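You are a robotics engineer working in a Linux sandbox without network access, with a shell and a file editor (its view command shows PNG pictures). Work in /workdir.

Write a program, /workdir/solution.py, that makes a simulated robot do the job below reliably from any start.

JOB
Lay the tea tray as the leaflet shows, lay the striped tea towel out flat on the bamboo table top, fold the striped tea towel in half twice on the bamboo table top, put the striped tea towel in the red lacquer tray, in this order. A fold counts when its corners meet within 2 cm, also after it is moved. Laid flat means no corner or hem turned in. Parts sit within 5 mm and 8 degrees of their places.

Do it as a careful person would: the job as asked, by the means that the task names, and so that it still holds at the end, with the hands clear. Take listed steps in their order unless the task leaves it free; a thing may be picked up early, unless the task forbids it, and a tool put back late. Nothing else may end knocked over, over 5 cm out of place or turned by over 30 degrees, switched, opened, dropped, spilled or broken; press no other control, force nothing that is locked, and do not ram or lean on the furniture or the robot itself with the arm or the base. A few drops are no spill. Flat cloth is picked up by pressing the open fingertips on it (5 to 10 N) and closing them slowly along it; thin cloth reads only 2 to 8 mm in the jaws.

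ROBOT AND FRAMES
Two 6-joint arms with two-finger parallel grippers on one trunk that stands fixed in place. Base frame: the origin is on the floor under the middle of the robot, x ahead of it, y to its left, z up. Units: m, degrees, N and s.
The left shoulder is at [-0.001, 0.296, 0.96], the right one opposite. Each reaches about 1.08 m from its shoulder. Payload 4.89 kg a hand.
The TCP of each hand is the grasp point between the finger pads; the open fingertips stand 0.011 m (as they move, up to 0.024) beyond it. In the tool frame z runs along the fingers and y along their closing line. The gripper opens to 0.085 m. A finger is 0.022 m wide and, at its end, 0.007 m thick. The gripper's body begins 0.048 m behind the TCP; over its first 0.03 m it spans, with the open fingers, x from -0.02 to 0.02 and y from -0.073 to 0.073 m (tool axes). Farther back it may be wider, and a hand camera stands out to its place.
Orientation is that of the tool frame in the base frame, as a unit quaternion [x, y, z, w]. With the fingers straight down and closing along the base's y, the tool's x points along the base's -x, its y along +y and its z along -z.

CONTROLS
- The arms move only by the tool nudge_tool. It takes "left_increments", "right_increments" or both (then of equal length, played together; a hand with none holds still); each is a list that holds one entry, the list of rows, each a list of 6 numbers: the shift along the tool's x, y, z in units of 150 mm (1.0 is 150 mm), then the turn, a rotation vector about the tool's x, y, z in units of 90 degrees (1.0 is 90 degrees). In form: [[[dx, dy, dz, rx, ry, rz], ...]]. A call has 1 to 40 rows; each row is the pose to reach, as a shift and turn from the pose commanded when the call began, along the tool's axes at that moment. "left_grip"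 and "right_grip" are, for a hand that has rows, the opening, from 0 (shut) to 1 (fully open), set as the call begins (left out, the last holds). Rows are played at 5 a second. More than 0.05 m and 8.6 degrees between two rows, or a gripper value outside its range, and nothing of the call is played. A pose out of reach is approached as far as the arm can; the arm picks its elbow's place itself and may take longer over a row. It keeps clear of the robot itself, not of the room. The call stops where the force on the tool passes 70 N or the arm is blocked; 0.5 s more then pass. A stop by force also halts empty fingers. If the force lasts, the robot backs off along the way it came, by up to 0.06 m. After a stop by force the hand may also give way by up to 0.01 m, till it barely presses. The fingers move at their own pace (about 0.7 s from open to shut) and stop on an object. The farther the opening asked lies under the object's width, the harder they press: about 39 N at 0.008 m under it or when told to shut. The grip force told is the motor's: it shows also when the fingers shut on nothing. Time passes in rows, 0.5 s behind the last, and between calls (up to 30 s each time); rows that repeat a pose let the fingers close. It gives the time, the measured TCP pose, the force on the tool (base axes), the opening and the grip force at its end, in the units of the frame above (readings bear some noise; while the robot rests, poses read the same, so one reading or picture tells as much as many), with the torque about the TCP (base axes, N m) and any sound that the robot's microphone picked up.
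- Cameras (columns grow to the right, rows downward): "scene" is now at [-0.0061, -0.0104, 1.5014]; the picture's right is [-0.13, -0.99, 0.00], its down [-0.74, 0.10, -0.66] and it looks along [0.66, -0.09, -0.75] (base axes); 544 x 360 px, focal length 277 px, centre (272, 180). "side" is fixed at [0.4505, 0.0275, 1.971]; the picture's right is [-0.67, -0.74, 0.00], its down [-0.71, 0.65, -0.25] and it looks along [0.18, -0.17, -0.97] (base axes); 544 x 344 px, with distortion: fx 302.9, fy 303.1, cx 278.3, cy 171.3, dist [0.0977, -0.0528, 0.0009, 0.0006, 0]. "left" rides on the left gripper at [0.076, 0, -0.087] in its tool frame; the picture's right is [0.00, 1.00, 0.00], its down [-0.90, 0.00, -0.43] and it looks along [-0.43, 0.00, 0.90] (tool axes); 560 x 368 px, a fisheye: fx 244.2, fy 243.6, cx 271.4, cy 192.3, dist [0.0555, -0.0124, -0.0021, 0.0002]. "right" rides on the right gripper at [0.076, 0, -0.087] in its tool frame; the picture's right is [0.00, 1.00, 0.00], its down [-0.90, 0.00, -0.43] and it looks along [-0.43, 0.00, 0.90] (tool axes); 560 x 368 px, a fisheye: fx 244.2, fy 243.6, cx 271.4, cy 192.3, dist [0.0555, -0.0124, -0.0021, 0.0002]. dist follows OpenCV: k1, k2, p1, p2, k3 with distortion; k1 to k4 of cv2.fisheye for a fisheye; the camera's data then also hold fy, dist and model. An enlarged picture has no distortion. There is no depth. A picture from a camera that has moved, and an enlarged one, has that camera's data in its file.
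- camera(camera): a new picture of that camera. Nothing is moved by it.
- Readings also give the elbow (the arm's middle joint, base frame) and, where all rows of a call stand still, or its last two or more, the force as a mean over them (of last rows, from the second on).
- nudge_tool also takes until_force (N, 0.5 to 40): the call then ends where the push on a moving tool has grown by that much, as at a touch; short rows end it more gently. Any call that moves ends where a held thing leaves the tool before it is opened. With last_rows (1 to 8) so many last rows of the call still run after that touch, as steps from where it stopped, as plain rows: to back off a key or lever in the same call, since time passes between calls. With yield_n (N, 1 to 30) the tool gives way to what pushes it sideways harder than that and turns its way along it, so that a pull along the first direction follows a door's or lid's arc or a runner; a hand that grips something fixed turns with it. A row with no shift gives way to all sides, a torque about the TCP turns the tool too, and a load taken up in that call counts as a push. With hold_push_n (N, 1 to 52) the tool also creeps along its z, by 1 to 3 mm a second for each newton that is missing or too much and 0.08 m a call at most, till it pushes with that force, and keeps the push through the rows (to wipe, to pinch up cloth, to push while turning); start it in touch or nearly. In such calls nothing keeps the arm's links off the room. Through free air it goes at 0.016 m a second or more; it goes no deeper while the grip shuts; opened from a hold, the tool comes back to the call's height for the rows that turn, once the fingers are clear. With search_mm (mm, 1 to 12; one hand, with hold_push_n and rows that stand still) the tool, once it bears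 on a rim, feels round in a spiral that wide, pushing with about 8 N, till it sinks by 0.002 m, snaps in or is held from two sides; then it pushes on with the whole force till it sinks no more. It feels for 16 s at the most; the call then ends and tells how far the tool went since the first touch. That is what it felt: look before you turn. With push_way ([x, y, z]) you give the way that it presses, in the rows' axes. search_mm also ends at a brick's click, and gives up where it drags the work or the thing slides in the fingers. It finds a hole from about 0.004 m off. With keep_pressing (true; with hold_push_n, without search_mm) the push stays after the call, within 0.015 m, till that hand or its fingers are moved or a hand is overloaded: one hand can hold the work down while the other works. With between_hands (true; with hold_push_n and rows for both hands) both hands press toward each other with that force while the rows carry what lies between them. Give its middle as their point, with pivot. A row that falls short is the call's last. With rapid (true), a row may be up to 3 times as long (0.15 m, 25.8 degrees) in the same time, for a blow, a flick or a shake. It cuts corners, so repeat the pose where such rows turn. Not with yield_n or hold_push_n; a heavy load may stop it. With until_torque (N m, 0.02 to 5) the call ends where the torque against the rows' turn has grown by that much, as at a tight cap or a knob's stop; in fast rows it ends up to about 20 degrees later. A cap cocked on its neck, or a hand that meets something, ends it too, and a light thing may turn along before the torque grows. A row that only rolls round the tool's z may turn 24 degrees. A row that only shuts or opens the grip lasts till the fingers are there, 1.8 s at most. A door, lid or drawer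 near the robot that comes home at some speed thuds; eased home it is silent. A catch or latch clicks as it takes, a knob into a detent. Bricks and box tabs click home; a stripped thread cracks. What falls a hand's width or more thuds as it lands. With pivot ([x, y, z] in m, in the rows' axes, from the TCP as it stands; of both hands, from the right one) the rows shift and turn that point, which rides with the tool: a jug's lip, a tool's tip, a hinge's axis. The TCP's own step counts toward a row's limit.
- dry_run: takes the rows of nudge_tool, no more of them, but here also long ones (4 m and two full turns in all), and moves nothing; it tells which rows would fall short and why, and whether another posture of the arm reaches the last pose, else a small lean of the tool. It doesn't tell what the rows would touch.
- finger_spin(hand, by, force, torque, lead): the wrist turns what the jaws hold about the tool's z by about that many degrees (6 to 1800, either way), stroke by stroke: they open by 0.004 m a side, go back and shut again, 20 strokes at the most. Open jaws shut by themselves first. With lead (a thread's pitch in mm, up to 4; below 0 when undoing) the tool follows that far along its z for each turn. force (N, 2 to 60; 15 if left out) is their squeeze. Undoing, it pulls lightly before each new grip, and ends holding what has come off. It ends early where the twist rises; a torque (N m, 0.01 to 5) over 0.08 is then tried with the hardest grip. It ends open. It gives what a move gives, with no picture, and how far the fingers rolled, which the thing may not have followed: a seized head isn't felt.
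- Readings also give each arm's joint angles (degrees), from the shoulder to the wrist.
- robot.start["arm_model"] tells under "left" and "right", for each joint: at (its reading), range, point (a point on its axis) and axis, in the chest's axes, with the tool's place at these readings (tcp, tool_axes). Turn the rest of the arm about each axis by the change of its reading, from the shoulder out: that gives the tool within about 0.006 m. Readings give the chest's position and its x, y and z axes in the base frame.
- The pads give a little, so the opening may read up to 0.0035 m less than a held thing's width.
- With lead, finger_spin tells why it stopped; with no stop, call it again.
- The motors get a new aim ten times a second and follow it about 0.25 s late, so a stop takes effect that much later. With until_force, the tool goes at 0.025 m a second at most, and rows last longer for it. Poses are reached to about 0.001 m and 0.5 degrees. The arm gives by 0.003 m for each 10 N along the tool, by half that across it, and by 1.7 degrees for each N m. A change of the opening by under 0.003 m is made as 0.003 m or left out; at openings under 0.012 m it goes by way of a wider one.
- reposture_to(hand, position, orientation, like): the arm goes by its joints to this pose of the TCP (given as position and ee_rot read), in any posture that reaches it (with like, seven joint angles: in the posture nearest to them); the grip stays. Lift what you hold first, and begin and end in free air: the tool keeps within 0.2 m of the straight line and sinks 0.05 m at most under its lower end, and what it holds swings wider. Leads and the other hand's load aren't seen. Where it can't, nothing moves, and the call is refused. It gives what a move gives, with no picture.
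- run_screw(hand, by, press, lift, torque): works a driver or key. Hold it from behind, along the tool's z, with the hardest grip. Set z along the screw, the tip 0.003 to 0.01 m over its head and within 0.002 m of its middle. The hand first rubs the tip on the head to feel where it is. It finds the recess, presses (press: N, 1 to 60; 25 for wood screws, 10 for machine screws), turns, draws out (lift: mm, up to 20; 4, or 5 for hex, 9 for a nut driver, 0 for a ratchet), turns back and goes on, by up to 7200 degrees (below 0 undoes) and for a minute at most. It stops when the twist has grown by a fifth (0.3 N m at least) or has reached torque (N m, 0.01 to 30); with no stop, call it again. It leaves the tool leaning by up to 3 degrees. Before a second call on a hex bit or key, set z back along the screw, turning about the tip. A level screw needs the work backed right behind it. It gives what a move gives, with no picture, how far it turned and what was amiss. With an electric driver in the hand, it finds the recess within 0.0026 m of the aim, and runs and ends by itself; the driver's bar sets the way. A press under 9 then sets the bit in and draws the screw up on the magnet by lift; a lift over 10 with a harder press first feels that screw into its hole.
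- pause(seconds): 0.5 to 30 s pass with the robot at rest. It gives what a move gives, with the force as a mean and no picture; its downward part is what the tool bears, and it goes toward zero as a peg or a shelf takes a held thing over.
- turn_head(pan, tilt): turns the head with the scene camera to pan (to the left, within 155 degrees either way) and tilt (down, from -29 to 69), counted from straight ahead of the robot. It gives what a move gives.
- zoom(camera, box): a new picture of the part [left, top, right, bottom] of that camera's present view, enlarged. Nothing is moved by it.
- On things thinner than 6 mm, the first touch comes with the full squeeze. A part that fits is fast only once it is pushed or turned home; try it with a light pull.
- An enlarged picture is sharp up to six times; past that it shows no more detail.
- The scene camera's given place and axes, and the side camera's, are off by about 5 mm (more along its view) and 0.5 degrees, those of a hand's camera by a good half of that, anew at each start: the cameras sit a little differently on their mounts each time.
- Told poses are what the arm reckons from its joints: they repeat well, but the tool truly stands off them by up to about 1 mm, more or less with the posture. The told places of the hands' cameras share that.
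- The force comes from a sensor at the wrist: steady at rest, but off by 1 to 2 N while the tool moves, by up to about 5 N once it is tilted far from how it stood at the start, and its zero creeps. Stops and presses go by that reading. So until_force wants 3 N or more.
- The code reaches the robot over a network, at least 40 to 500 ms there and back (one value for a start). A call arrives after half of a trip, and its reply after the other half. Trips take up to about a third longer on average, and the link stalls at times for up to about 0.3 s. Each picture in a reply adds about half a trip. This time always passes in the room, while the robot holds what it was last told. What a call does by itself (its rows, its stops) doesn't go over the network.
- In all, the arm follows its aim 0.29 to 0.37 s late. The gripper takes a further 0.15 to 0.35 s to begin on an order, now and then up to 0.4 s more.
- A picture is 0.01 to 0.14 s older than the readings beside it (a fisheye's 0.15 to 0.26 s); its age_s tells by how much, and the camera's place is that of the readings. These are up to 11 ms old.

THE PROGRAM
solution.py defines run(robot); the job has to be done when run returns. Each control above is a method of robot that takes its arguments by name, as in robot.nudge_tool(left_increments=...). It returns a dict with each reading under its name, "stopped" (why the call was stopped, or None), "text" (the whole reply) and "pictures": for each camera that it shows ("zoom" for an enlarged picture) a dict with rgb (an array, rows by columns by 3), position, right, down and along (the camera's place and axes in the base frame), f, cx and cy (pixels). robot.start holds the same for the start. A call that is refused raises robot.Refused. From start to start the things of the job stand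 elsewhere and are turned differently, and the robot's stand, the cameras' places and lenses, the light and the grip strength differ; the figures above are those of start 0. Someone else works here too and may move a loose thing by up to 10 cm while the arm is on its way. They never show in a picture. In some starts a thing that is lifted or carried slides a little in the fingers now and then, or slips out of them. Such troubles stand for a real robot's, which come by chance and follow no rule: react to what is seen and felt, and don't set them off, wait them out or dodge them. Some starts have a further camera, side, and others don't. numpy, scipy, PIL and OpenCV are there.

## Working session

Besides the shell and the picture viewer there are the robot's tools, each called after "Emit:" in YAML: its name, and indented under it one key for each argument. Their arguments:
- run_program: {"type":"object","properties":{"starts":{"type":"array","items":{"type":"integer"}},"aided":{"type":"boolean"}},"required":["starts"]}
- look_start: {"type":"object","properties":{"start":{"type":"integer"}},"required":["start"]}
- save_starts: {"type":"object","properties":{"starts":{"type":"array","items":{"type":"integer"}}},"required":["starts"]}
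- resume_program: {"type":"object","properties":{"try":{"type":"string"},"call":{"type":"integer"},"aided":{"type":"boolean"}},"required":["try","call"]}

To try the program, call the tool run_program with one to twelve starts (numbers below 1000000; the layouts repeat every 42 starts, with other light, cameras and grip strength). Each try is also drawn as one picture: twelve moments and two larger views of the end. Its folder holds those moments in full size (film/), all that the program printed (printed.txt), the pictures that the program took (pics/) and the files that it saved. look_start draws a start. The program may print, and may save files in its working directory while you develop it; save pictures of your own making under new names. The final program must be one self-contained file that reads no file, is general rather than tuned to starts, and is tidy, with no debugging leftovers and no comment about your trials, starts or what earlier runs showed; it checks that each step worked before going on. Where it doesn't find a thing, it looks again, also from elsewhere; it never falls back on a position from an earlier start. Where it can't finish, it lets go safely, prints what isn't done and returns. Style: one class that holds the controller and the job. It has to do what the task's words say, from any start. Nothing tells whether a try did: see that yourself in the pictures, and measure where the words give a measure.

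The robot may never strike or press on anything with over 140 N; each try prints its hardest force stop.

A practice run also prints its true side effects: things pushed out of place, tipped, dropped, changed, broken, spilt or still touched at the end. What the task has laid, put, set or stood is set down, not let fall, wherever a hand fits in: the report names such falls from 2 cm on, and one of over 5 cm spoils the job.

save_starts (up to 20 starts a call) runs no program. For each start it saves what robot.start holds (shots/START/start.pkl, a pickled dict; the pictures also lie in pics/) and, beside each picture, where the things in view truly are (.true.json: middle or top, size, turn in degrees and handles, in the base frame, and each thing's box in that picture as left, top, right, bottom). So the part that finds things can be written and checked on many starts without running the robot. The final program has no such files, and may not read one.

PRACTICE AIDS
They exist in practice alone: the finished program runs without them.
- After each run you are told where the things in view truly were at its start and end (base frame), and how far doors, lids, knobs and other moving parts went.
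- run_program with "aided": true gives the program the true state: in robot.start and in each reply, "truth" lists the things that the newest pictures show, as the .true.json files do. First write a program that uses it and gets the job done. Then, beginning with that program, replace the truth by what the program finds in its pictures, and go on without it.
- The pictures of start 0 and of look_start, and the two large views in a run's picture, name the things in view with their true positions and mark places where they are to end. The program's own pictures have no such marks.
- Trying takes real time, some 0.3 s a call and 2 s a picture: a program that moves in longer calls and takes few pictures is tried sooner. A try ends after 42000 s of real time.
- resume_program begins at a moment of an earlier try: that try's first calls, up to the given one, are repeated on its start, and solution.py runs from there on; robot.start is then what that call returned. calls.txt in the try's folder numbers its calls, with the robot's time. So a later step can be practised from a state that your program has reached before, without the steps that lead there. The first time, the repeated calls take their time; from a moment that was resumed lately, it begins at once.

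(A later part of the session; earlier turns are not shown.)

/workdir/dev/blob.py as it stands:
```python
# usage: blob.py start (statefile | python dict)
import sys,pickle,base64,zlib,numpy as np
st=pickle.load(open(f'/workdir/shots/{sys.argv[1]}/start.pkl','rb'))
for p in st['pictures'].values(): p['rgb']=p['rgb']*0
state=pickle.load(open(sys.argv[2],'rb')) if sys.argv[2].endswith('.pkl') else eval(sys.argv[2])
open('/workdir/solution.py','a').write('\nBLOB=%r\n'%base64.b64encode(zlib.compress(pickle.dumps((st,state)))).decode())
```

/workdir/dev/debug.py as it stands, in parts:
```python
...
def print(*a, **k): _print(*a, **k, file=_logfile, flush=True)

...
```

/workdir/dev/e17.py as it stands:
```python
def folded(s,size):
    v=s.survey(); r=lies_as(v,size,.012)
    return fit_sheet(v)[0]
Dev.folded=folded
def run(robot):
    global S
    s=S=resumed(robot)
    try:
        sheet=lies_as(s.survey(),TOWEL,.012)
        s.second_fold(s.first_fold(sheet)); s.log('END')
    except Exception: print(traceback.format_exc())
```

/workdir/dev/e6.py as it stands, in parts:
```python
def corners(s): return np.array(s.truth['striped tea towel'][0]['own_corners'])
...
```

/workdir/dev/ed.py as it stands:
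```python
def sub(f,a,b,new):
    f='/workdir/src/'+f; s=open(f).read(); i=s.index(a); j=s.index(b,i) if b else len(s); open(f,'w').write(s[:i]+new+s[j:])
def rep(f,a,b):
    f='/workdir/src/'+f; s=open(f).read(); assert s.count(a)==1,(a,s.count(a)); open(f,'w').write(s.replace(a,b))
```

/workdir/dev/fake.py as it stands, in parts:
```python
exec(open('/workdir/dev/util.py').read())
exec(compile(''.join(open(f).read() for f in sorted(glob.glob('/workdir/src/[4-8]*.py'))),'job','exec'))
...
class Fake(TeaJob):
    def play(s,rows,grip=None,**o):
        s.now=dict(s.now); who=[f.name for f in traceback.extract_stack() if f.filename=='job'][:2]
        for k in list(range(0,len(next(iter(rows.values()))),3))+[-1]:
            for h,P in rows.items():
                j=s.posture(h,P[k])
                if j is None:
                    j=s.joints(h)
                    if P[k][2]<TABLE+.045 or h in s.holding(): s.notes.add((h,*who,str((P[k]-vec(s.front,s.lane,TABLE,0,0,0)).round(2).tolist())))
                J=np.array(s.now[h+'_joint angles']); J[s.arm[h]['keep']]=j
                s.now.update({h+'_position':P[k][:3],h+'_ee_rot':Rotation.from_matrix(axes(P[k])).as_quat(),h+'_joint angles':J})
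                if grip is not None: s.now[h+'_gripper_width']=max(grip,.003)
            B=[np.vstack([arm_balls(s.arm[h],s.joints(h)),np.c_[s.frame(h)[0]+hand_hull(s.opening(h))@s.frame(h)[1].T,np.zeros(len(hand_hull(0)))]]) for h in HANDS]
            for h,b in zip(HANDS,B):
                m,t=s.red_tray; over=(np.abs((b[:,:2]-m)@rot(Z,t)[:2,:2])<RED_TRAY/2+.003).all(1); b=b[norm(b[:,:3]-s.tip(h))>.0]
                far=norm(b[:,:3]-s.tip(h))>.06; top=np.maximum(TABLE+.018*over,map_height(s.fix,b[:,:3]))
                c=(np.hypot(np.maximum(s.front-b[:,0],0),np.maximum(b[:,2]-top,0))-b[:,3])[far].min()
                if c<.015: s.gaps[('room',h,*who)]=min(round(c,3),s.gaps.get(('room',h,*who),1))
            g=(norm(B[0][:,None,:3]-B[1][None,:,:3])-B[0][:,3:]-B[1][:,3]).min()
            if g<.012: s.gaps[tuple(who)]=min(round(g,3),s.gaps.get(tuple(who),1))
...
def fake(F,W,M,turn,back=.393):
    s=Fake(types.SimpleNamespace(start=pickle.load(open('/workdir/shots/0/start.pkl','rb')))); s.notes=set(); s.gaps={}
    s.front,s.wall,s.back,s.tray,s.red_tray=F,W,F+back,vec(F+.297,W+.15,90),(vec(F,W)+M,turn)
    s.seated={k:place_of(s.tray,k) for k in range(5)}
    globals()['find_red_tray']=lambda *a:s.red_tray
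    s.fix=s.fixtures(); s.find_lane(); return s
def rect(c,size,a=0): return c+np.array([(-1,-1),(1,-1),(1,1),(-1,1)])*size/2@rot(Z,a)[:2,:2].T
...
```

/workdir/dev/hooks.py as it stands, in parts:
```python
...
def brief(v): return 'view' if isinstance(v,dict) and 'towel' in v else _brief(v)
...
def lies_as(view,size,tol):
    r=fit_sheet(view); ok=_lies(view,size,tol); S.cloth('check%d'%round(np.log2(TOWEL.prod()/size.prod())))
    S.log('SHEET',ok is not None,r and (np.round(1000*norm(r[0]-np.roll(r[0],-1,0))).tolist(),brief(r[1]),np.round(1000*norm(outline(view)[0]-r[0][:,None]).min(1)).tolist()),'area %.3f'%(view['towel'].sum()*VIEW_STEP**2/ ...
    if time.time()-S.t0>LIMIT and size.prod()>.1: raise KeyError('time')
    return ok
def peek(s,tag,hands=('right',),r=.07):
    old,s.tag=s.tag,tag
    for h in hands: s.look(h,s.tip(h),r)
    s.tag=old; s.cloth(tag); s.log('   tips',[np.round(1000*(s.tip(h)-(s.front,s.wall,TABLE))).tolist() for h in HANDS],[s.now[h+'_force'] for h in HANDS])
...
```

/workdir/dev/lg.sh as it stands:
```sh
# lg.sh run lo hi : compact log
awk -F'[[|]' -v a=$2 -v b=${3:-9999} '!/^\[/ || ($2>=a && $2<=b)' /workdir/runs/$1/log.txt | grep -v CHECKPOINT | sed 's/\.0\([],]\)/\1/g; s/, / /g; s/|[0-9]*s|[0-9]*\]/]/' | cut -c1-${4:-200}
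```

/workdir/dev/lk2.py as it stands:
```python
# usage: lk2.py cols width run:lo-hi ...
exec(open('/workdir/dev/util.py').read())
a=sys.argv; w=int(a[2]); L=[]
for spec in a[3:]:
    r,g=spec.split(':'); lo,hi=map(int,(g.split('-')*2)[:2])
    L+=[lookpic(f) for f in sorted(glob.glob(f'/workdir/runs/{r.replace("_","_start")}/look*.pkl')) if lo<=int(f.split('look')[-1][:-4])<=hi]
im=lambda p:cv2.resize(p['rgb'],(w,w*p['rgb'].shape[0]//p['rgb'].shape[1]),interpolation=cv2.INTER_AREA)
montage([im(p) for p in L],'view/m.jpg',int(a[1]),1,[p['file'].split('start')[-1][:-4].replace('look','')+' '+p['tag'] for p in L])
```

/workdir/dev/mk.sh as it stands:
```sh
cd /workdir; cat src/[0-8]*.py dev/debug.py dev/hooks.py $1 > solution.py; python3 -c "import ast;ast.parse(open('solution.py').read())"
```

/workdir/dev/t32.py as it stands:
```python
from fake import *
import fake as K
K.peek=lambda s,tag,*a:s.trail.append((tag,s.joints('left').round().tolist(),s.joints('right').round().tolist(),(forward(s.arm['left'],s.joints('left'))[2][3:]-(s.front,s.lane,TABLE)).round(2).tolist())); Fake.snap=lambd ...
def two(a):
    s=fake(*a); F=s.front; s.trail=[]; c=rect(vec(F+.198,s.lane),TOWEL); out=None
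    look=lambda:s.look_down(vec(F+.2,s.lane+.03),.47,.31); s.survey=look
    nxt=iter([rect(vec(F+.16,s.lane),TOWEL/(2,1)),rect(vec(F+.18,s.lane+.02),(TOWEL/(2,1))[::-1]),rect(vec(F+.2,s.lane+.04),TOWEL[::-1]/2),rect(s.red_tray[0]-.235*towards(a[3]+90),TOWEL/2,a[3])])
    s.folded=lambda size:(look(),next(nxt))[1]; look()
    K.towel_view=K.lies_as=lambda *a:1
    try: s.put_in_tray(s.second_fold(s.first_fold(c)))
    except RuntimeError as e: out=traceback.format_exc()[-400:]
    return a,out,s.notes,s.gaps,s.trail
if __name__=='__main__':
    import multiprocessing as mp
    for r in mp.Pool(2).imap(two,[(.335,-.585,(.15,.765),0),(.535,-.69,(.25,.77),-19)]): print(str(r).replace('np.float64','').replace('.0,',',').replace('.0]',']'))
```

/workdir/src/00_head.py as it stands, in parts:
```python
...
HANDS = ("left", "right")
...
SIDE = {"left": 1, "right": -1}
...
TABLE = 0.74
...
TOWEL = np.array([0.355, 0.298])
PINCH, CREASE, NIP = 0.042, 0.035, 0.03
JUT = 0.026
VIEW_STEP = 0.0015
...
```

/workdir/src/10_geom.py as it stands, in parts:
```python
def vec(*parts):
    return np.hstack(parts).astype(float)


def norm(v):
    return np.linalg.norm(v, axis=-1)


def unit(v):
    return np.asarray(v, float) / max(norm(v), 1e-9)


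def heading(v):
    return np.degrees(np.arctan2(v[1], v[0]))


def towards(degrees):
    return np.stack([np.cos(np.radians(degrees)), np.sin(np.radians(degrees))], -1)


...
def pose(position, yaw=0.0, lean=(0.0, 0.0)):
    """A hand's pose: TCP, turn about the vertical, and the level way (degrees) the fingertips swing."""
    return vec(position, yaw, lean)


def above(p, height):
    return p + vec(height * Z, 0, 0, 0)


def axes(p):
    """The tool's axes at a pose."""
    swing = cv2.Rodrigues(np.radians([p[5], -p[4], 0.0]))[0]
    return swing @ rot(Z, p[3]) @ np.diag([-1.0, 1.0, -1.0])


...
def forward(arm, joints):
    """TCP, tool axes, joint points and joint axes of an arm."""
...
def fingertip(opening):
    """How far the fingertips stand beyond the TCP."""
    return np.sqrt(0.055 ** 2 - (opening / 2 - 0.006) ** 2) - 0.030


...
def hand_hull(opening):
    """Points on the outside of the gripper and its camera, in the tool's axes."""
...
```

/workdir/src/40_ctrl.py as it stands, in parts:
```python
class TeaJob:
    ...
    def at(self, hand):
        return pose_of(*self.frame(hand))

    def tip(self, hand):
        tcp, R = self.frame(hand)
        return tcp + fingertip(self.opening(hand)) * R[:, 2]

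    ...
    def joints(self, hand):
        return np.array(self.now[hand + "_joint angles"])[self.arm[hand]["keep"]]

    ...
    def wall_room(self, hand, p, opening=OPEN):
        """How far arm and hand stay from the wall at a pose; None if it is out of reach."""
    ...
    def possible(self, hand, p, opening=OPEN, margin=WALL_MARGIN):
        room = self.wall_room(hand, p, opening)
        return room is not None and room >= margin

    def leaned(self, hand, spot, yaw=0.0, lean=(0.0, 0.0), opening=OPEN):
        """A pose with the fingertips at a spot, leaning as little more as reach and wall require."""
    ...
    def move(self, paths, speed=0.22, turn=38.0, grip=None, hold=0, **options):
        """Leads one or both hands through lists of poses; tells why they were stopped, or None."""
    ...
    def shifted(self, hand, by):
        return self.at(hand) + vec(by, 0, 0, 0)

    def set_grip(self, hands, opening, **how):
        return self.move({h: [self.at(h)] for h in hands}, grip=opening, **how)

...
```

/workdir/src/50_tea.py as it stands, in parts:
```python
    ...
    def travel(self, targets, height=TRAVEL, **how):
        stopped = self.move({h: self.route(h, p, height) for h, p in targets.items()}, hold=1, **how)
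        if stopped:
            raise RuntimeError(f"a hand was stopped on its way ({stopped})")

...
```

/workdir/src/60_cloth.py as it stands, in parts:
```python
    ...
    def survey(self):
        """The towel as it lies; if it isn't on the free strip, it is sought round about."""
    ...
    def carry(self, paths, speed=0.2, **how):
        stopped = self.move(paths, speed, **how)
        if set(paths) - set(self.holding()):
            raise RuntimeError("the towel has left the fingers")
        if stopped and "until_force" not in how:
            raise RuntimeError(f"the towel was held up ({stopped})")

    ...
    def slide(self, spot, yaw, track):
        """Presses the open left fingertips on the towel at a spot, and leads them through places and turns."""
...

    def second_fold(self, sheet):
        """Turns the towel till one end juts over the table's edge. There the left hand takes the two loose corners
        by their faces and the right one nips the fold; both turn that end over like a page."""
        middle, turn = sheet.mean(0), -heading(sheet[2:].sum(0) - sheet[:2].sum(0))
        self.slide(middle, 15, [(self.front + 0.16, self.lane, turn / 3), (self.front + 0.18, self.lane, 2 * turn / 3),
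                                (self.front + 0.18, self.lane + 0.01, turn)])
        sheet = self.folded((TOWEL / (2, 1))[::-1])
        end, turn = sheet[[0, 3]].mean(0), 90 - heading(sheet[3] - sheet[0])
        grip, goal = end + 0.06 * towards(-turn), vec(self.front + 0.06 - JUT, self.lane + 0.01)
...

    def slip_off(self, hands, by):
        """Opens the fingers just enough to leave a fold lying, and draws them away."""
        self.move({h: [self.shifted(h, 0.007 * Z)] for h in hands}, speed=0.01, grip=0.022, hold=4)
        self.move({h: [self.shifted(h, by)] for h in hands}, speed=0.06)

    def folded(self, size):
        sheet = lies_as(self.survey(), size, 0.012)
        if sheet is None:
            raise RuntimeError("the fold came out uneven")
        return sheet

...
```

```bash
cd /workdir; cat > /tmp/p.py <<'E'
exec(open('/workdir/dev/ed.py').read())
f='60_cloth.py'
sub(f,'    def second_fold','    def slip_off','''    def turn_to_edge(self, sheet):
        """Turns the once folded towel so that its fold is on the right and one end juts over the table's edge."""
        turn = -1.1 * heading(sheet[2:].sum(0) - sheet[:2].sum(0))
        self.slide(sheet.mean(0), 20, [(self.front + x, self.lane + y, share * turn)
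                                       for x, y, share in ((0.16, 0, 0.33), (0.18, 0, 0.67), (0.17, 0.04, 1))])
        for _ in range(4):
            sheet = self.folded((TOWEL / (2, 1))[::-1])
            end, turn = sheet[[0, 3]].mean(0), 90 - heading(sheet[3] - sheet[0])
            goal = vec(self.front - JUT, self.lane + 0.04)
            if np.abs(sheet[[0, 3], 0] - goal[0]).max() < 0.006:
                return sheet
            self.slide(end + 0.07 * towards(-turn), -turn, [vec(goal + (0.065, 0), turn)])
        raise RuntimeError("the towel would not come to lie at the table's edge")

    def take_by_faces(self, corners):
        """Brings one finger of each hand under a corner that juts over the table's edge, raises it and shuts."""
        def scoop(hand, inside, height, opening):
            way = towards(-60 * SIDE[hand])
            p = pose((self.front - 0.012, corners[hand][1] - inside * SIDE[hand], TABLE + height), -150 * SIDE[hand], 45 * way)
            return p - pose(axes(p) @ (0, -SIDE[hand] * opening / 2, fingertip(opening)))

        self.travel({h: scoop(h, -0.005, 0, 0.06) for h in HANDS}, TABLE + 0.1, grip=0.06)
        self.move({h: [scoop(h, -0.005, -0.028, 0.06), scoop(h, 0.017, -0.028, 0.06)] for h in HANDS}, speed=0.05, hold=1); peek(self,'under',HANDS,.06)
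        for height, opening in ((-0.004, 0.03), (0.005, 0)):
            self.move({h: [scoop(h, 0.017, height, opening)] for h in HANDS}, speed=0.05, grip=opening, hold=3); peek(self,'scoop',HANDS,.06)

    def second_fold(self, sheet):
        """Takes one end of the towel by its corners and turns it over like a page."""
        sheet = self.turn_to_edge(sheet)
        sides, paths = {"left": sheet[[3, 2]], "right": sheet[[0, 1]]}, {}
        self.take_by_faces({h: side[0] for h, side in sides.items()})
        for hand, (near, far) in sides.items():
            start, held = self.tip(hand), self.at(hand)
            goal = vec(far - (0.012, 0.017 * SIDE[hand]), TABLE + 0.006)
            last = vec(5, 0, -35) * SIDE[hand]
            paths[hand] = [self.leaned(hand, start + share * (goal - start) + height * Z, turn[0], turn[1:], 0)
                           for share, height, rolled in PAGE for turn in [held[3:] + rolled * (last - held[3:])]]
        for a, b in ((0, 1), (1, 2), (2, 4), (4, 6)):
            self.carry({h: path[a:b] for h, path in paths.items()}, speed=0.1, hold=1); peek(self,'turning',HANDS,.1)
        self.set_grip(HANDS, 0.02, hold=4); peek(self,'opened',HANDS,.08)
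        self.move({h: [self.shifted(h, (0, 0.04 * SIDE[h], 0.01))] for h in HANDS}, speed=0.05)
        return self.folded(TOWEL[::-1] / 2)

''')
rep('00_head.py','JUT = 0.026','''JUT = 0.023
# The way of an end that is turned over: its share of the towel's length, its height, and its share of the roll.
PAGE = ((0.06, 0.045, 0.2), (0.3, 0.1, 0.5), (0.5, 0.115, 0.6), (0.7, 0.09, 0.7), (0.95, 0.025, 0.95), (1, 0, 1))''')
E
python3 /tmp/p.py; python3 - <<'E'
s=open('/workdir/dev/t32.py').read()
s=s.replace("rect(vec(F+.18,s.lane+.02),(TOWEL/(2,1))[::-1]),","rect(vec(F+.17,s.lane+.04),(TOWEL/(2,1))[::-1]),rect(vec(F+.126,s.lane+.04),(TOWEL/(2,1))[::-1]),")
s=s.replace("(forward(s.arm['left'],s.joints('left'))[2][3:]-(s.front,s.lane,TABLE)).round(2).tolist()","s.at('right')[3:].round().tolist()")
s=s.replace("(.535,-.69,(.25,.77),-19)]","(.535,-.69,(.25,.77),-19),(.335,-.69,(.23,.76),-24),(.535,-.585,(.15,.79),-5)]")
open('/workdir/dev/t32.py','w').write(s)
s=open('/workdir/dev/fake.py').read()
s=s.replace("                if c<.015:","""                w=forward(s.arm[h],s.joints(h))[2][4]
                if w[0]<.25 and w[2]<.865: s.gaps[('body',h,*who)]=min(round(w[2],3),s.gaps.get(('body',h,*who),1))
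                w=s.wall_room(h,s.at(h),s.opening(h))
                if w is not None and w<.012: s.gaps[('wall',h,*who)]=min(round(w,3),s.gaps.get(('wall',h,*who),1))
                if c<.015:""")
open('/workdir/dev/fake.py','w').write(s)
exec(open('/workdir/dev/util.py').read())
for sd in (1,-1): print(axes(pose((0,0,0),-150*sd,45*towards(-60*sd))).round(2).T.tolist())
E
cd dev; python3 t32.py | cut -c1-1000
```

```text
[[0.87, 0.5, 0.0], [0.35, -0.61, 0.71], [0.35, -0.61, -0.71]]
[[0.87, -0.5, 0.0], [-0.35, -0.61, -0.71], [0.35, 0.61, -0.71]]
((0.335, -0.585, (0.15, 0.765), 0), None, {('right', 'second_fold', 'take_by_faces', '[-0.02, -0.04, 0.02, 150, 22.5, 38.97]'), ('right', 'second_fold', 'take_by_faces', '[-0.01, -0.05, 0.03, 150, 22.5, 38.97]'), ('right', 'second_fold', 'carry', '[-0.01, -0.04, 0.05, 131.92, 13.5, 32.51]'), ('right', 'second_fold', 'carry', '[-0.02, -0.05, 0.03, 147.42, 21.21, 38.05]'), ('right', 'second_fold', 'take_by_faces', '[-0.02, -0.05, 0.02, 150, 22.5, 38.97]'), ('right', 'second_fold', 'take_by_faces', '[-0.01, -0.05, 0.01, 150, 22.5, 38.97]'), ('right', 'second_fold', 'take_by_faces', '[-0.01, -0.03, 0.01, 150, 22.5, 38.97]')}, {('body', 'left', 'second_fold', 'take_by_faces'): (0.851)}, [('under', [35, 50, 142, 234, 73, -108], [0, -9, 157, 169, 59, -117], [150, 22, 39]), ('scoop', [34, 47, 145, 234, 72, -109], [0, -9, 157, 169, 59, -117], [150, 22, 39]), ('scoop', [33, 48, 147, 236, 71, -110], [0, -9, 157, 169, 59, -117], [150, 22, 39]), ('turning', [30, 30, 147, 214, 67, -82], [1, 3, 158, 
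((0.535, -0.69, (0.25, 0.77), -19), None, set(), {}, [('under', [33, 52, 108, 202, 71, -110], [-20, 38, 142, 190, 46, -166], [150, 22, 39]), ('scoop', [33, 49, 111, 202, 71, -110], [-23, 34, 144, 185, 45, -170], [150, 22, 39]), ('scoop', [32, 49, 113, 203, 71, -111], [-24, 33, 145, 184, 45, -172], [150, 22, 39]), ('turning', [30, 41, 111, 188, 68, -81], [-22, 20, 140, 163, 48, -140], [119, 18, 38]), ('turning', [26, 38, 98, 165, 63, -39], [-17, 18, 123, 140, 51, -90], [72, 11, 37]), ('turning', [22, 48, 77, 147, 60, -14], [-14, 31, 101, 130, 53, -56], [41, 7, 36]), ('turning', [19, 66, 53, 132, 57, 28], [-11, 50, 80, 122, 56, -9], [-5, 0, 35]), ('opened', [19, 66, 53, 132, 57, 28], [-11, 50, 80, 122, 56, -9], [-5, 0, 35])])
((0.335, -0.69, (0.23, 0.76), -24), None, {('right', 'second_fold', 'take_by_faces', '[-0.02, -0.04, 0.02, 150, 22.5, 38.97]'), ('right', 'second_fold', 'take_by_faces', '[-0.01, -0.05, 0.03, 150, 22.5, 38.97]'), ('right', 'second_fold', 'take_by_faces', '[-0.02, -0.05, 0.02, 150, 22.5, 38.97]'), ('right', 'second_fold', 'carry', '[-0.02, -0.05, 0.03, 147.42, 21, 38.36]'), ('right', 'second_fold', 'take_by_faces', '[-0.01, -0.05, 0.01, 150, 22.5, 38.97]'), ('right', 'second_fold', 'carry', '[-0.01, -0.05, 0.05, 131.92, 12, 34.7]'), ('right', 'second_fold', 'take_by_faces', '[-0.01, -0.03, 0.01, 150, 22.5, 38.97]')}, {('body', 'left', 'second_fold', 'take_by_faces'): (0.848), ('room', 'right', 'second_fold', 'move'): (0.011), ('room', 'right', 'second_fold', 'look_down'): (0.011)}, [('under', [50, 49, 124, 218, 83, -97], [-33, -31, 158, 125, 53, -157], [150, 22, 39]), ('scoop', [49, 46, 127, 218, 82, -98], [-33, -31, 158, 125, 53, -157], [150, 22, 39]), ('scoop', [49, 46, 129, 220, 82, 
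((0.535, -0.585, (0.15, 0.79), -5), None, set(), {}, [('under', [20, 48, 123, 209, 63, -120], [-1, 44, 137, 207, 52, -142], [150, 22, 39]), ('scoop', [19, 45, 126, 208, 62, -121], [-3, 40, 139, 204, 51, -144], [150, 22, 39]), ('scoop', [18, 45, 127, 209, 62, -122], [-4, 40, 141, 204, 50, -146], [150, 22, 39]), ('turning', [17, 34, 125, 191, 60, -93], [-4, 26, 137, 182, 51, -116], [119, 18, 38]), ('turning', [14, 30, 112, 164, 58, -51], [-3, 22, 121, 154, 53, -71], [72, 11, 37]), ('turning', [12, 40, 90, 147, 56, -25], [-2, 34, 99, 139, 54, -41], [41, 7, 36]), ('turning', [10, 58, 68, 133, 56, 18], [-1, 52, 78, 129, 55, 3], [-5, 0, 35]), ('opened', [10, 58, 68, 133, 56, 18], [-1, 52, 78, 129, 55, 3], [-5, 0, 35])])
```

```bash
cd /workdir/dev && cat > t33.py <<'E'
from fake import *
for F in (.335,.385,.435,.535):
  for W in (-.585,-.64,-.69):
    s=fake(F,W,(.23,.77),0); row=''
    for hd in (60,75,90,100):
        best=[0,0]
        for k,yaw in enumerate((hd-90,hd+90)):
          for t in range(5,56,5):
            p=pose((F-.012,s.lane-.049,TABLE-.028),yaw,t*towards(hd)); p=p-pose(axes(p)@(0,(2*k-1)*.03,fingertip(.06)))
            if s.possible('right',p,.06) and s.possible('right',above(p,.03),.06): best[k]=t
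        row+=' %s'%best
    print(F,W,row)
E
python3 t33.py
```

```text
0.335 -0.585  [25, 25] [30, 30] [55, 20] [55, 10]
0.335 -0.64  [15, 15] [20, 20] [55, 10] [55, 0]
0.335 -0.69  [10, 10] [15, 15] [55, 0] [55, 0]
0.385 -0.585  [40, 40] [50, 40] [55, 20] [55, 5]
0.385 -0.64  [30, 30] [45, 25] [55, 5] [55, 0]
0.385 -0.69  [25, 25] [55, 15] [55, 0] [55, 0]
0.435 -0.585  [55, 55] [55, 45] [55, 20] [55, 0]
0.435 -0.64  [50, 50] [55, 30] [55, 5] [55, 0]
0.435 -0.69  [50, 35] [55, 15] [55, 0] [55, 0]
0.535 -0.585  [55, 55] [55, 50] [55, 15] [55, 0]
0.535 -0.64  [55, 55] [55, 35] [55, 5] [55, 0]
0.535 -0.69  [55, 50] [55, 20] [55, 0] [55, 0]
```

```bash
cd /workdir && cat > /tmp/p.py <<'E'
exec(open('/workdir/dev/ed.py').read())
f='60_cloth.py'
sub(f,'            way = towards(-60 * SIDE[hand])','        self.travel({h: scoop','''            yaw, way = SCOOP[hand]
            p = pose((self.front, corners[hand][1] - inside * SIDE[hand], TABLE + height), yaw, 45 * towards(way))
            p = p - pose(axes(p) @ (0, -opening / 2, fingertip(opening)))
            hull = p[:3] + hand_hull(opening) @ axes(p).T
            return p + pose((self.front - 0.002 - hull[hull[:, 2] < TABLE + 0.003, 0].max()) * X)

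''')
rep(f,'last = vec(5, 0, -35) * SIDE[hand]','last = vec(held[3], 0, 0) + vec(160, 0, -35) * SIDE[hand]')
rep('00_head.py','JUT = 0.023\n','''# How far an end juts over the table's edge, and the yaw and the heading of the hands that take it there.
JUT, SCOOP = 0.024, {"left": (-160, -70), "right": (-3, 87)}
''')
E
python3 /tmp/p.py; cd dev; python3 t32.py | cut -c1-700; cd ..; sh dev/mk.sh dev/e17.py; python3 dev/blob.py 4 runs/025_start4/state149.pkl
```

```text
((0.335, -0.585, (0.15, 0.765), 0), None, {('right', 'second_fold', 'take_by_faces', '[-0.02, -0.03, 0.01, -3, 2.36, 44.94]'), ('right', 'second_fold', 'take_by_faces', '[-0.02, -0.05, 0.01, -3, 2.36, 44.94]'), ('right', 'second_fold', 'carry', '[-0.01, -0.05, 0.03, -6.2, 2.31, 44.74]'), ('right', 'second_fold', 'take_by_faces', '[-0.02, -0.02, 0.01, -3, 2.36, 44.94]'), ('right', 'second_fold', 'take_by_faces', '[-0.01, -0.04, 0.02, -3, 2.36, 44.94]'), ('right', 'second_fold', 'take_by_faces', '[-0.01, -0.05, 0.02, -3, 2.36, 44.94]'), ('right', 'second_fold', 'take_by_faces', '[-0.01, -0.05, 0.03, -3, 2.36, 44.94]')}, {('room', 'right', 'second_fold', 'take_by_faces'): (0.001), ('body', 'lef
((0.535, -0.69, (0.25, 0.77), -19), None, set(), {('room', 'right', 'second_fold', 'take_by_faces'): (0.001), ('room', 'left', 'second_fold', 'take_by_faces'): (0.01), ('room', 'right', 'second_fold', 'move'): (0.011), ('room', 'right', 'second_fold', 'look_down'): (0.011)}, [('under', [31, 52, 107, 197, 63, -120], [-20, 32, 132, 147, 47, -23], [-3, 2, 45]), ('scoop', [30, 49, 110, 196, 63, -121], [-21, 29, 131, 142, 48, -25], [-3, 2, 45]), ('scoop', [29, 48, 112, 197, 62, -122], [-23, 29, 131, 141, 48, -27], [-3, 2, 45]), ('turning', [28, 41, 109, 183, 61, -91], [-21, 21, 127, 132, 50, 8], [-35, 2, 43]), ('turning', [25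, 38, 97, 161, 59, -48], [-17, 21, 115, 122, 52, 61], [-83, 1, 40]), ('t
((0.335, -0.69, (0.23, 0.76), -24), None, {('right', 'second_fold', 'take_by_faces', '[-0.02, -0.02, 0.01, -3, 2.36, 44.94]'), ('right', 'second_fold', 'take_by_faces', '[-0.02, -0.03, 0.01, -3, 2.36, 44.94]'), ('right', 'second_fold', 'take_by_faces', '[-0.01, -0.04, 0.02, -3, 2.36, 44.94]'), ('right', 'second_fold', 'take_by_faces', '[-0.02, -0.05, 0.01, -3, 2.36, 44.94]')}, {('room', 'right', 'second_fold', 'take_by_faces'): (0.001), ('body', 'left', 'second_fold', 'take_by_faces'): (0.851), ('room', 'left', 'second_fold', 'take_by_faces'): (0.01), ('room', 'right', 'second_fold', 'move'): (0.011), ('room', 'right', 'second_fold', 'look_down'): (0.011)}, [('under', [46, 49, 125, 216, 73, 
((0.535, -0.585, (0.15, 0.79), -5), None, set(), {('room', 'right', 'second_fold', 'take_by_faces'): (0.001), ('room', 'left', 'second_fold', 'take_by_faces'): (0.01)}, [('under', [18, 47, 122, 200, 56, -132], [-3, 37, 130, 166, 45, -1], [-3, 2, 45]), ('scoop', [17, 44, 125, 199, 55, -134], [-5, 33, 131, 162, 45, -3], [-3, 2, 45]), ('scoop', [15, 43, 126, 199, 55, -135], [-7, 33, 131, 160, 45, -5], [-3, 2, 45]), ('turning', [15, 34, 123, 183, 55, -105], [-6, 25, 128, 150, 47, 28], [-35, 2, 43]), ('turning', [13, 30, 110, 159, 55, -61], [-4, 23, 114, 136, 50, 79], [-83, 1, 40]), ('turning', [11, 41, 89, 143, 55, -32], [-2, 35, 94, 129, 52, 112], [-115, 1, 38]), ('turning', [10, 58, 68, 133, 5
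```

Emit:
resume_program:
  try: "025_start4"
  call: 149
  aided: true

```text
start 4: the program ran to its end; ended at 463 s after 60 calls; force stops 0; side effects: none; picture: runs/030_start4/film.png
truly, at the start (base frame, m): clay teapot middle [0.586, -0.478, 0.767], turned -97.0 degrees; teapot lid middle [0.485, -0.519, 0.754], turned 23.0 degrees; small tea cup middle [0.546, -0.186, 0.756], turned 105.0 degrees; small tea cup middle [0.608, -0.259, 0.756], turned -179.0 degrees; small tea cup middle [0.708, -0.261, 0.756], turned -96.0 degrees; striped tea towel middle [0.73, -0.127, 0.762], its own corners [[0.754, -0.006, 0.741], [0.693, -0.126, 0.741], [0.723, -0.236, 0.741], [0.776, -0.078, 0.764]], 21% lying open; bamboo table top top [0.784, -0.12, 0.74], turned -90.0 degrees; towel tray top [0.718, 0.2, 0.744], turned -95.0 degrees; red lacquer tray middle [0.718, 0.2, 0.749], turned -95.0 degrees; tea tray middle [0.734, -0.435, 0.751], turned -90.0 degrees
truly, at the end (base frame, m): clay teapot middle [0.734, -0.494, 0.785], turned -90.0 degrees; teapot lid middle [0.735, -0.494, 0.82], turned 23.0 degrees; small tea cup middle [0.701, -0.357, 0.774], turned 105.0 degrees; small tea cup middle [0.699, -0.418, 0.774], turned -179.0 degrees; small tea cup middle [0.76, -0.388, 0.774], turned -95.0 degrees; striped tea towel middle [0.505, -0.087, 0.728], its own corners [[0.648, -0.016, 0.752], [0.633, -0.019, 0.751], [0.434, 0.008, 0.664], [0.428, 0.006, 0.667]], 38% lying open; bamboo table top top [0.784, -0.12, 0.74], turned -90.0 degrees; towel tray top [0.718, 0.2, 0.744], turned -95.0 degrees; tea tray middle [0.734, -0.435, 0.751], turned -90.0 degrees; red lacquer tray middle [0.718, 0.2, 0.749], turned -95.0 degrees
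```

```bash
cd /workdir && sh dev/lg.sh 030_start4 167; python3 dev/lk2.py 6 320 030_4:178-230
```

```text
[167] TOWEL check1 [[68 620 11] [72 606 11] [65 319 1] [65 324 6]] 0.52 0.754 [0.0217 0.0851]
[167] SHEET True ([177 294 179 304] 0.0055 [4 2 1 5]) area 1.018
[176] TOWEL check1 [[327 575 9] [312 572 10] [29 609 1] [33 609 6]] 0.51 0.753 [0.0851 0.0851]
[176] SHEET True ([295 175 304 177] 0.0039 [2 1 4 4]) area 1.010
[185] TOWEL check1 [[273 588 11] [258 583 11] [-18 592 -19] [-21 593 -8]] 0.5 0.754 [0.0851 0.0851]
[185] SHEET False ([275 176 294 178] 0.0162 [5 1 3 14]) area 0.956
[194] TOWEL check1 [[259 575 10] [244 570 10] [-11 592 -33] [-20 592 -25]] 0.47 0.754 [0.0851 0.0851]
[194] SHEET False ([251 176 268 179] 0.0065 [2 1 4 10]) area 0.877
[203] TOWEL check1 [[238 572 11] [223 568 11] [-2 593 -57] [-5 593 -52]] 0.42 0.754 [0.0851 0.0851]
[203] SHEET False ([227 176 246 179] 0.006 [2 1 4 7]) area 0.800
Traceback (most recent call last):
  File "solution.py" line 1694 in run
    s.second_fold(s.first_fold(sheet)); s.log('END')
    ~~~~~~~~~~~~~^^^^^^^^^^^^^^^^^^^^^
  File "solution.py" line 1491 in second_fold
    sheet = self.turn_to_edge(sheet)
  File "solution.py" line 1473 in turn_to_edge
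    raise RuntimeError("the towel would not come to lie at the table's edge")
RuntimeError: the towel would not come to lie at the table's edge
```

View /workdir/view/m.jpg

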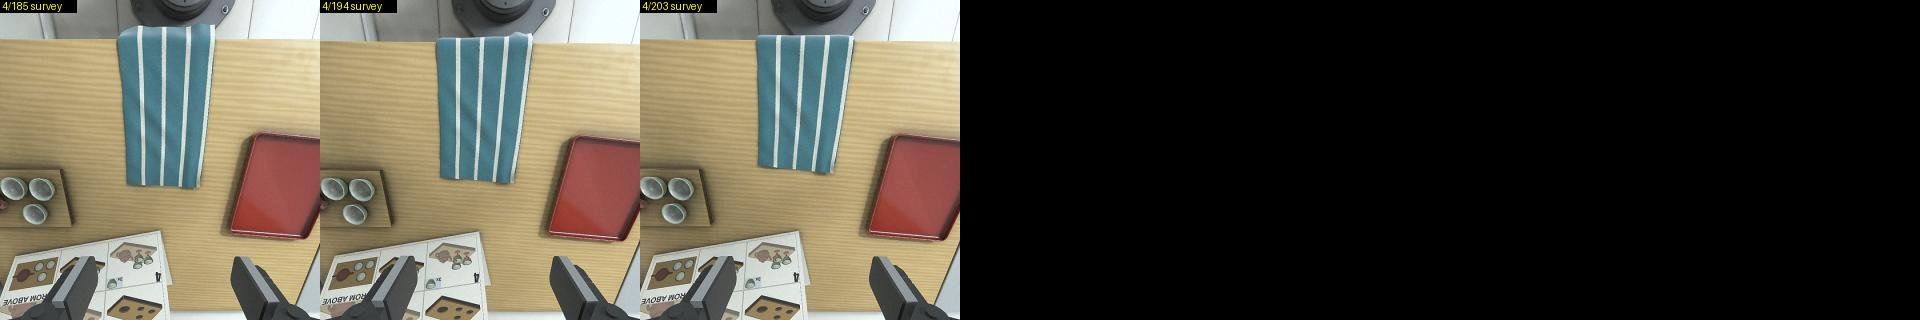

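```bash
cd /workdir; cat > /tmp/p.py <<'E'
exec(open('/workdir/dev/ed.py').read())
f='60_cloth.py'
sub(f,'''        for _ in range(4):
            sheet = self.folded((TOWEL''','        raise RuntimeError("the towel would not come','''        sheet = self.folded((TOWEL / (2, 1))[::-1])
        length = norm(sheet[[1, 2]] - sheet[[0, 3]])[:, None]
        for _ in range(3):
            end, turn = sheet[[0, 3]].mean(0), 90 - heading(sheet[3] - sheet[0])
            self.slide(end + 0.07 * towards(-turn), -turn, [(self.front + 0.069 - JUT, self.lane + 0.04, turn)])
            sheet = self.folded((TOWEL / (2, 1))[::-1], 0.04)
            sheet[[0, 3]] = sheet[[1, 2]] + length * unit(sheet[0] + sheet[3] - sheet[1] - sheet[2]); print('JUT',brief(sheet[:,0]-self.front))
            if np.abs(sheet[[0, 3], 0] + JUT - self.front).max() < 0.005:
                return sheet
''')
rep(f,'''    def folded(self, size):
        sheet = lies_as(self.survey(), size, 0.012)''','''    def folded(self, size, tolerance=0.012):
        sheet = lies_as(self.survey(), size, tolerance)''')
rep('00_head.py','SCOOP = 0.024','SCOOP = 0.021')
E
python3 /tmp/p.py; sed -i 's/def folded(s,size)/def folded(s,size,t=0)/' dev/e17.py; sh dev/mk.sh dev/e17.py; python3 dev/blob.py 4 runs/025_start4/state149.pkl
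```

```text
(no output)
```

Emit:
resume_program:
  try: "025_start4"
  call: 149
  aided: true

```text
start 4: the program ran to its end; ended at 453 s after 69 calls; force stops 0; side effects: none; picture: runs/031_start4/film.png
truly, at the start (base frame, m): clay teapot middle [0.586, -0.478, 0.767], turned -97.0 degrees; teapot lid middle [0.485, -0.519, 0.754], turned 23.0 degrees; small tea cup middle [0.546, -0.186, 0.756], turned 105.0 degrees; small tea cup middle [0.608, -0.259, 0.756], turned -179.0 degrees; small tea cup middle [0.708, -0.261, 0.756], turned -96.0 degrees; striped tea towel middle [0.73, -0.127, 0.762], its own corners [[0.754, -0.006, 0.741], [0.693, -0.126, 0.741], [0.723, -0.236, 0.741], [0.776, -0.078, 0.764]], 21% lying open; bamboo table top top [0.784, -0.12, 0.74], turned -90.0 degrees; towel tray top [0.718, 0.2, 0.744], turned -95.0 degrees; red lacquer tray middle [0.718, 0.2, 0.749], turned -95.0 degrees; tea tray middle [0.734, -0.435, 0.751], turned -90.0 degrees
truly, at the end (base frame, m): clay teapot middle [0.734, -0.494, 0.785], turned -90.0 degrees; teapot lid middle [0.735, -0.494, 0.82], turned 23.0 degrees; small tea cup middle [0.701, -0.357, 0.774], turned 105.0 degrees; small tea cup middle [0.699, -0.418, 0.774], turned -179.0 degrees; small tea cup middle [0.76, -0.388, 0.774], turned -95.0 degrees; striped tea towel middle [0.643, -0.088, 0.744], its own corners [[0.715, -0.002, 0.745], [0.704, -0.003, 0.745], [0.715, -0.01, 0.753], [0.715, -0.007, 0.747]], 26% lying open; bamboo table top top [0.784, -0.12, 0.74], turned -90.0 degrees; towel tray top [0.718, 0.2, 0.744], turned -95.0 degrees; red lacquer tray middle [0.718, 0.2, 0.749], turned -95.0 degrees
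```

```bash
cd /workdir && sh dev/lg.sh 031_start4 176 999 150; python3 dev/lk2.py 6 320 031_4:178-240
```

```text
[176] TOWEL check1 [[326 574 9] [311 571 10] [29 608 1] [33 608 6]] 0.51 0.753 [0.0851 0.0851]
[176] SHEET True ([296 174 303 178] 0.0036 [3 1 4 5]) area 1.009
[185] TOWEL check1 [[283 585 10] [268 580 10] [-16 593 -6] [-13 593 3]] 0.51 0.754 [0.0851 0.0851]
[185] SHEET False ([292 174 300 178] 0.0168 [3 1 4 12]) area 0.994
JUT [-0.0215 0.2743 0.2846 -0.0187]
[189] TOWEL under [[283 585 10] [268 580 10] [-16 593 -6] [-13 593 3]] 0.51 0.754 [0.0598 0.0605]
[189]    tips [[-5 560 -7] [-16 460 -7]] [[1.8 0.1 0.4] [-0.1 0.1 1.7]]
[192] TOWEL scoop [[283 585 10] [268 580 10] [-15 589 8] [-12 592 10]] 0.51 0.758 [0.0301 0.0304]
[192]    tips [[-9 570 7] [-13 449 7]] [[1.7 -0.4 0.2] [-0.2 0.8 1]]
[195] TOWEL scoop [[282 585 11] [268 581 11] [-14 587 14] [-12 589 17]] 0.51 0.763 [0.0024 0.0024]
[195]    tips [[-10 578 5] [-12 441 5]] [[1.7 -4.9 0.7] [-0.2 5.1 2.2]]
[197] TOWEL carry [[278 586 10] [264 581 11] [3 584 68] [6 588 69]] 0.47 0.817 [0.0024 0.0024]
[199] TOWEL turning [[278 586 10] [264 581 11] [3 584 68] [6 588 69]] 0.47 0.817 [0.0024 0.0024]
[199]    tips [[7 575 58] [4 442 58]] [[2 -9.7 0.2] [-0.2 10.1 1.4]]
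[201] TOWEL carry [[275 586 9] [261 581 10] [72 583 123] [72 588 122]] 0.37 0.873 [0.0024 0.0024]
[203] TOWEL turning [[275 586 9] [261 581 10] [72 583 123] [72 588 122]] 0.37 0.872 [0.0024 0.0024]
[203]    tips [[74 574 112] [70 440 114]] [[1.3 -15.1 -0.2] [0.2 15.9 1.5]]
[205] TOWEL carry [[273 587 9] [259 581 10] [186 582 115] [183 586 114]] 0.27 0.862 [0.0024 0.0024]
[207] TOWEL turning [[273 587 9] [259 581 10] [186 582 115] [183 586 114]] 0.27 0.862 [0.0024 0.0024]
[207]    tips [[187 573 104] [180 436 103]] [[0.2 -17.3 -0.1] [0.8 17.9 1.7]]
[209] TOWEL carry [[282 585 7] [267 582 6] [274 580 21] [270 582 22]] 0.26 0.771 [0.0028 0.0028]
[211] TOWEL turning [[281 585 7] [267 582 6] [274 580 22] [270 582 22]] 0.26 0.771 [0.0028 0.0028]
[211]    tips [[272 573 11] [262 431 12]] [[-1.2 -19 3.2] [0.8 18.2 2.6]]
[214] TOWEL opened [[282 587 1] [271 587 1] [282 580 15] [280 582 13]] 0.26 0.765 [0.0203 0.0196]
[214]    tips [[272 570 12] [263 433 13]] [[1 0.3 0.3] [-0.2 0.7 1.7]]
[215] SHORT left [0.7048 0.0359 0.7826 0.1204 -0.1953 -35.747] [0.7065 0.0447 0.7815 0.4795 0.2593 -34.1875] time_s: 443.4 | left_position: [0.7065 0.
[215] SHORT right [0.6964 -0.21 0.7835 -163.0932 0.1458 35.4611] [0.6961 -0.2184 0.7838 -163.6551 0.4189 33.8875] time_s: 443.4 | left_position: [0.70
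[218] TOWEL check2 [[282 587 5] [271 586 5] [282 579 13] [282 582 7]] 0.26 0.757 [0.0203 0.0851]
[218] SHEET True ([148 178 148 183] 0.0029 [4 2 2 2]) area 1.030
[218] END
```

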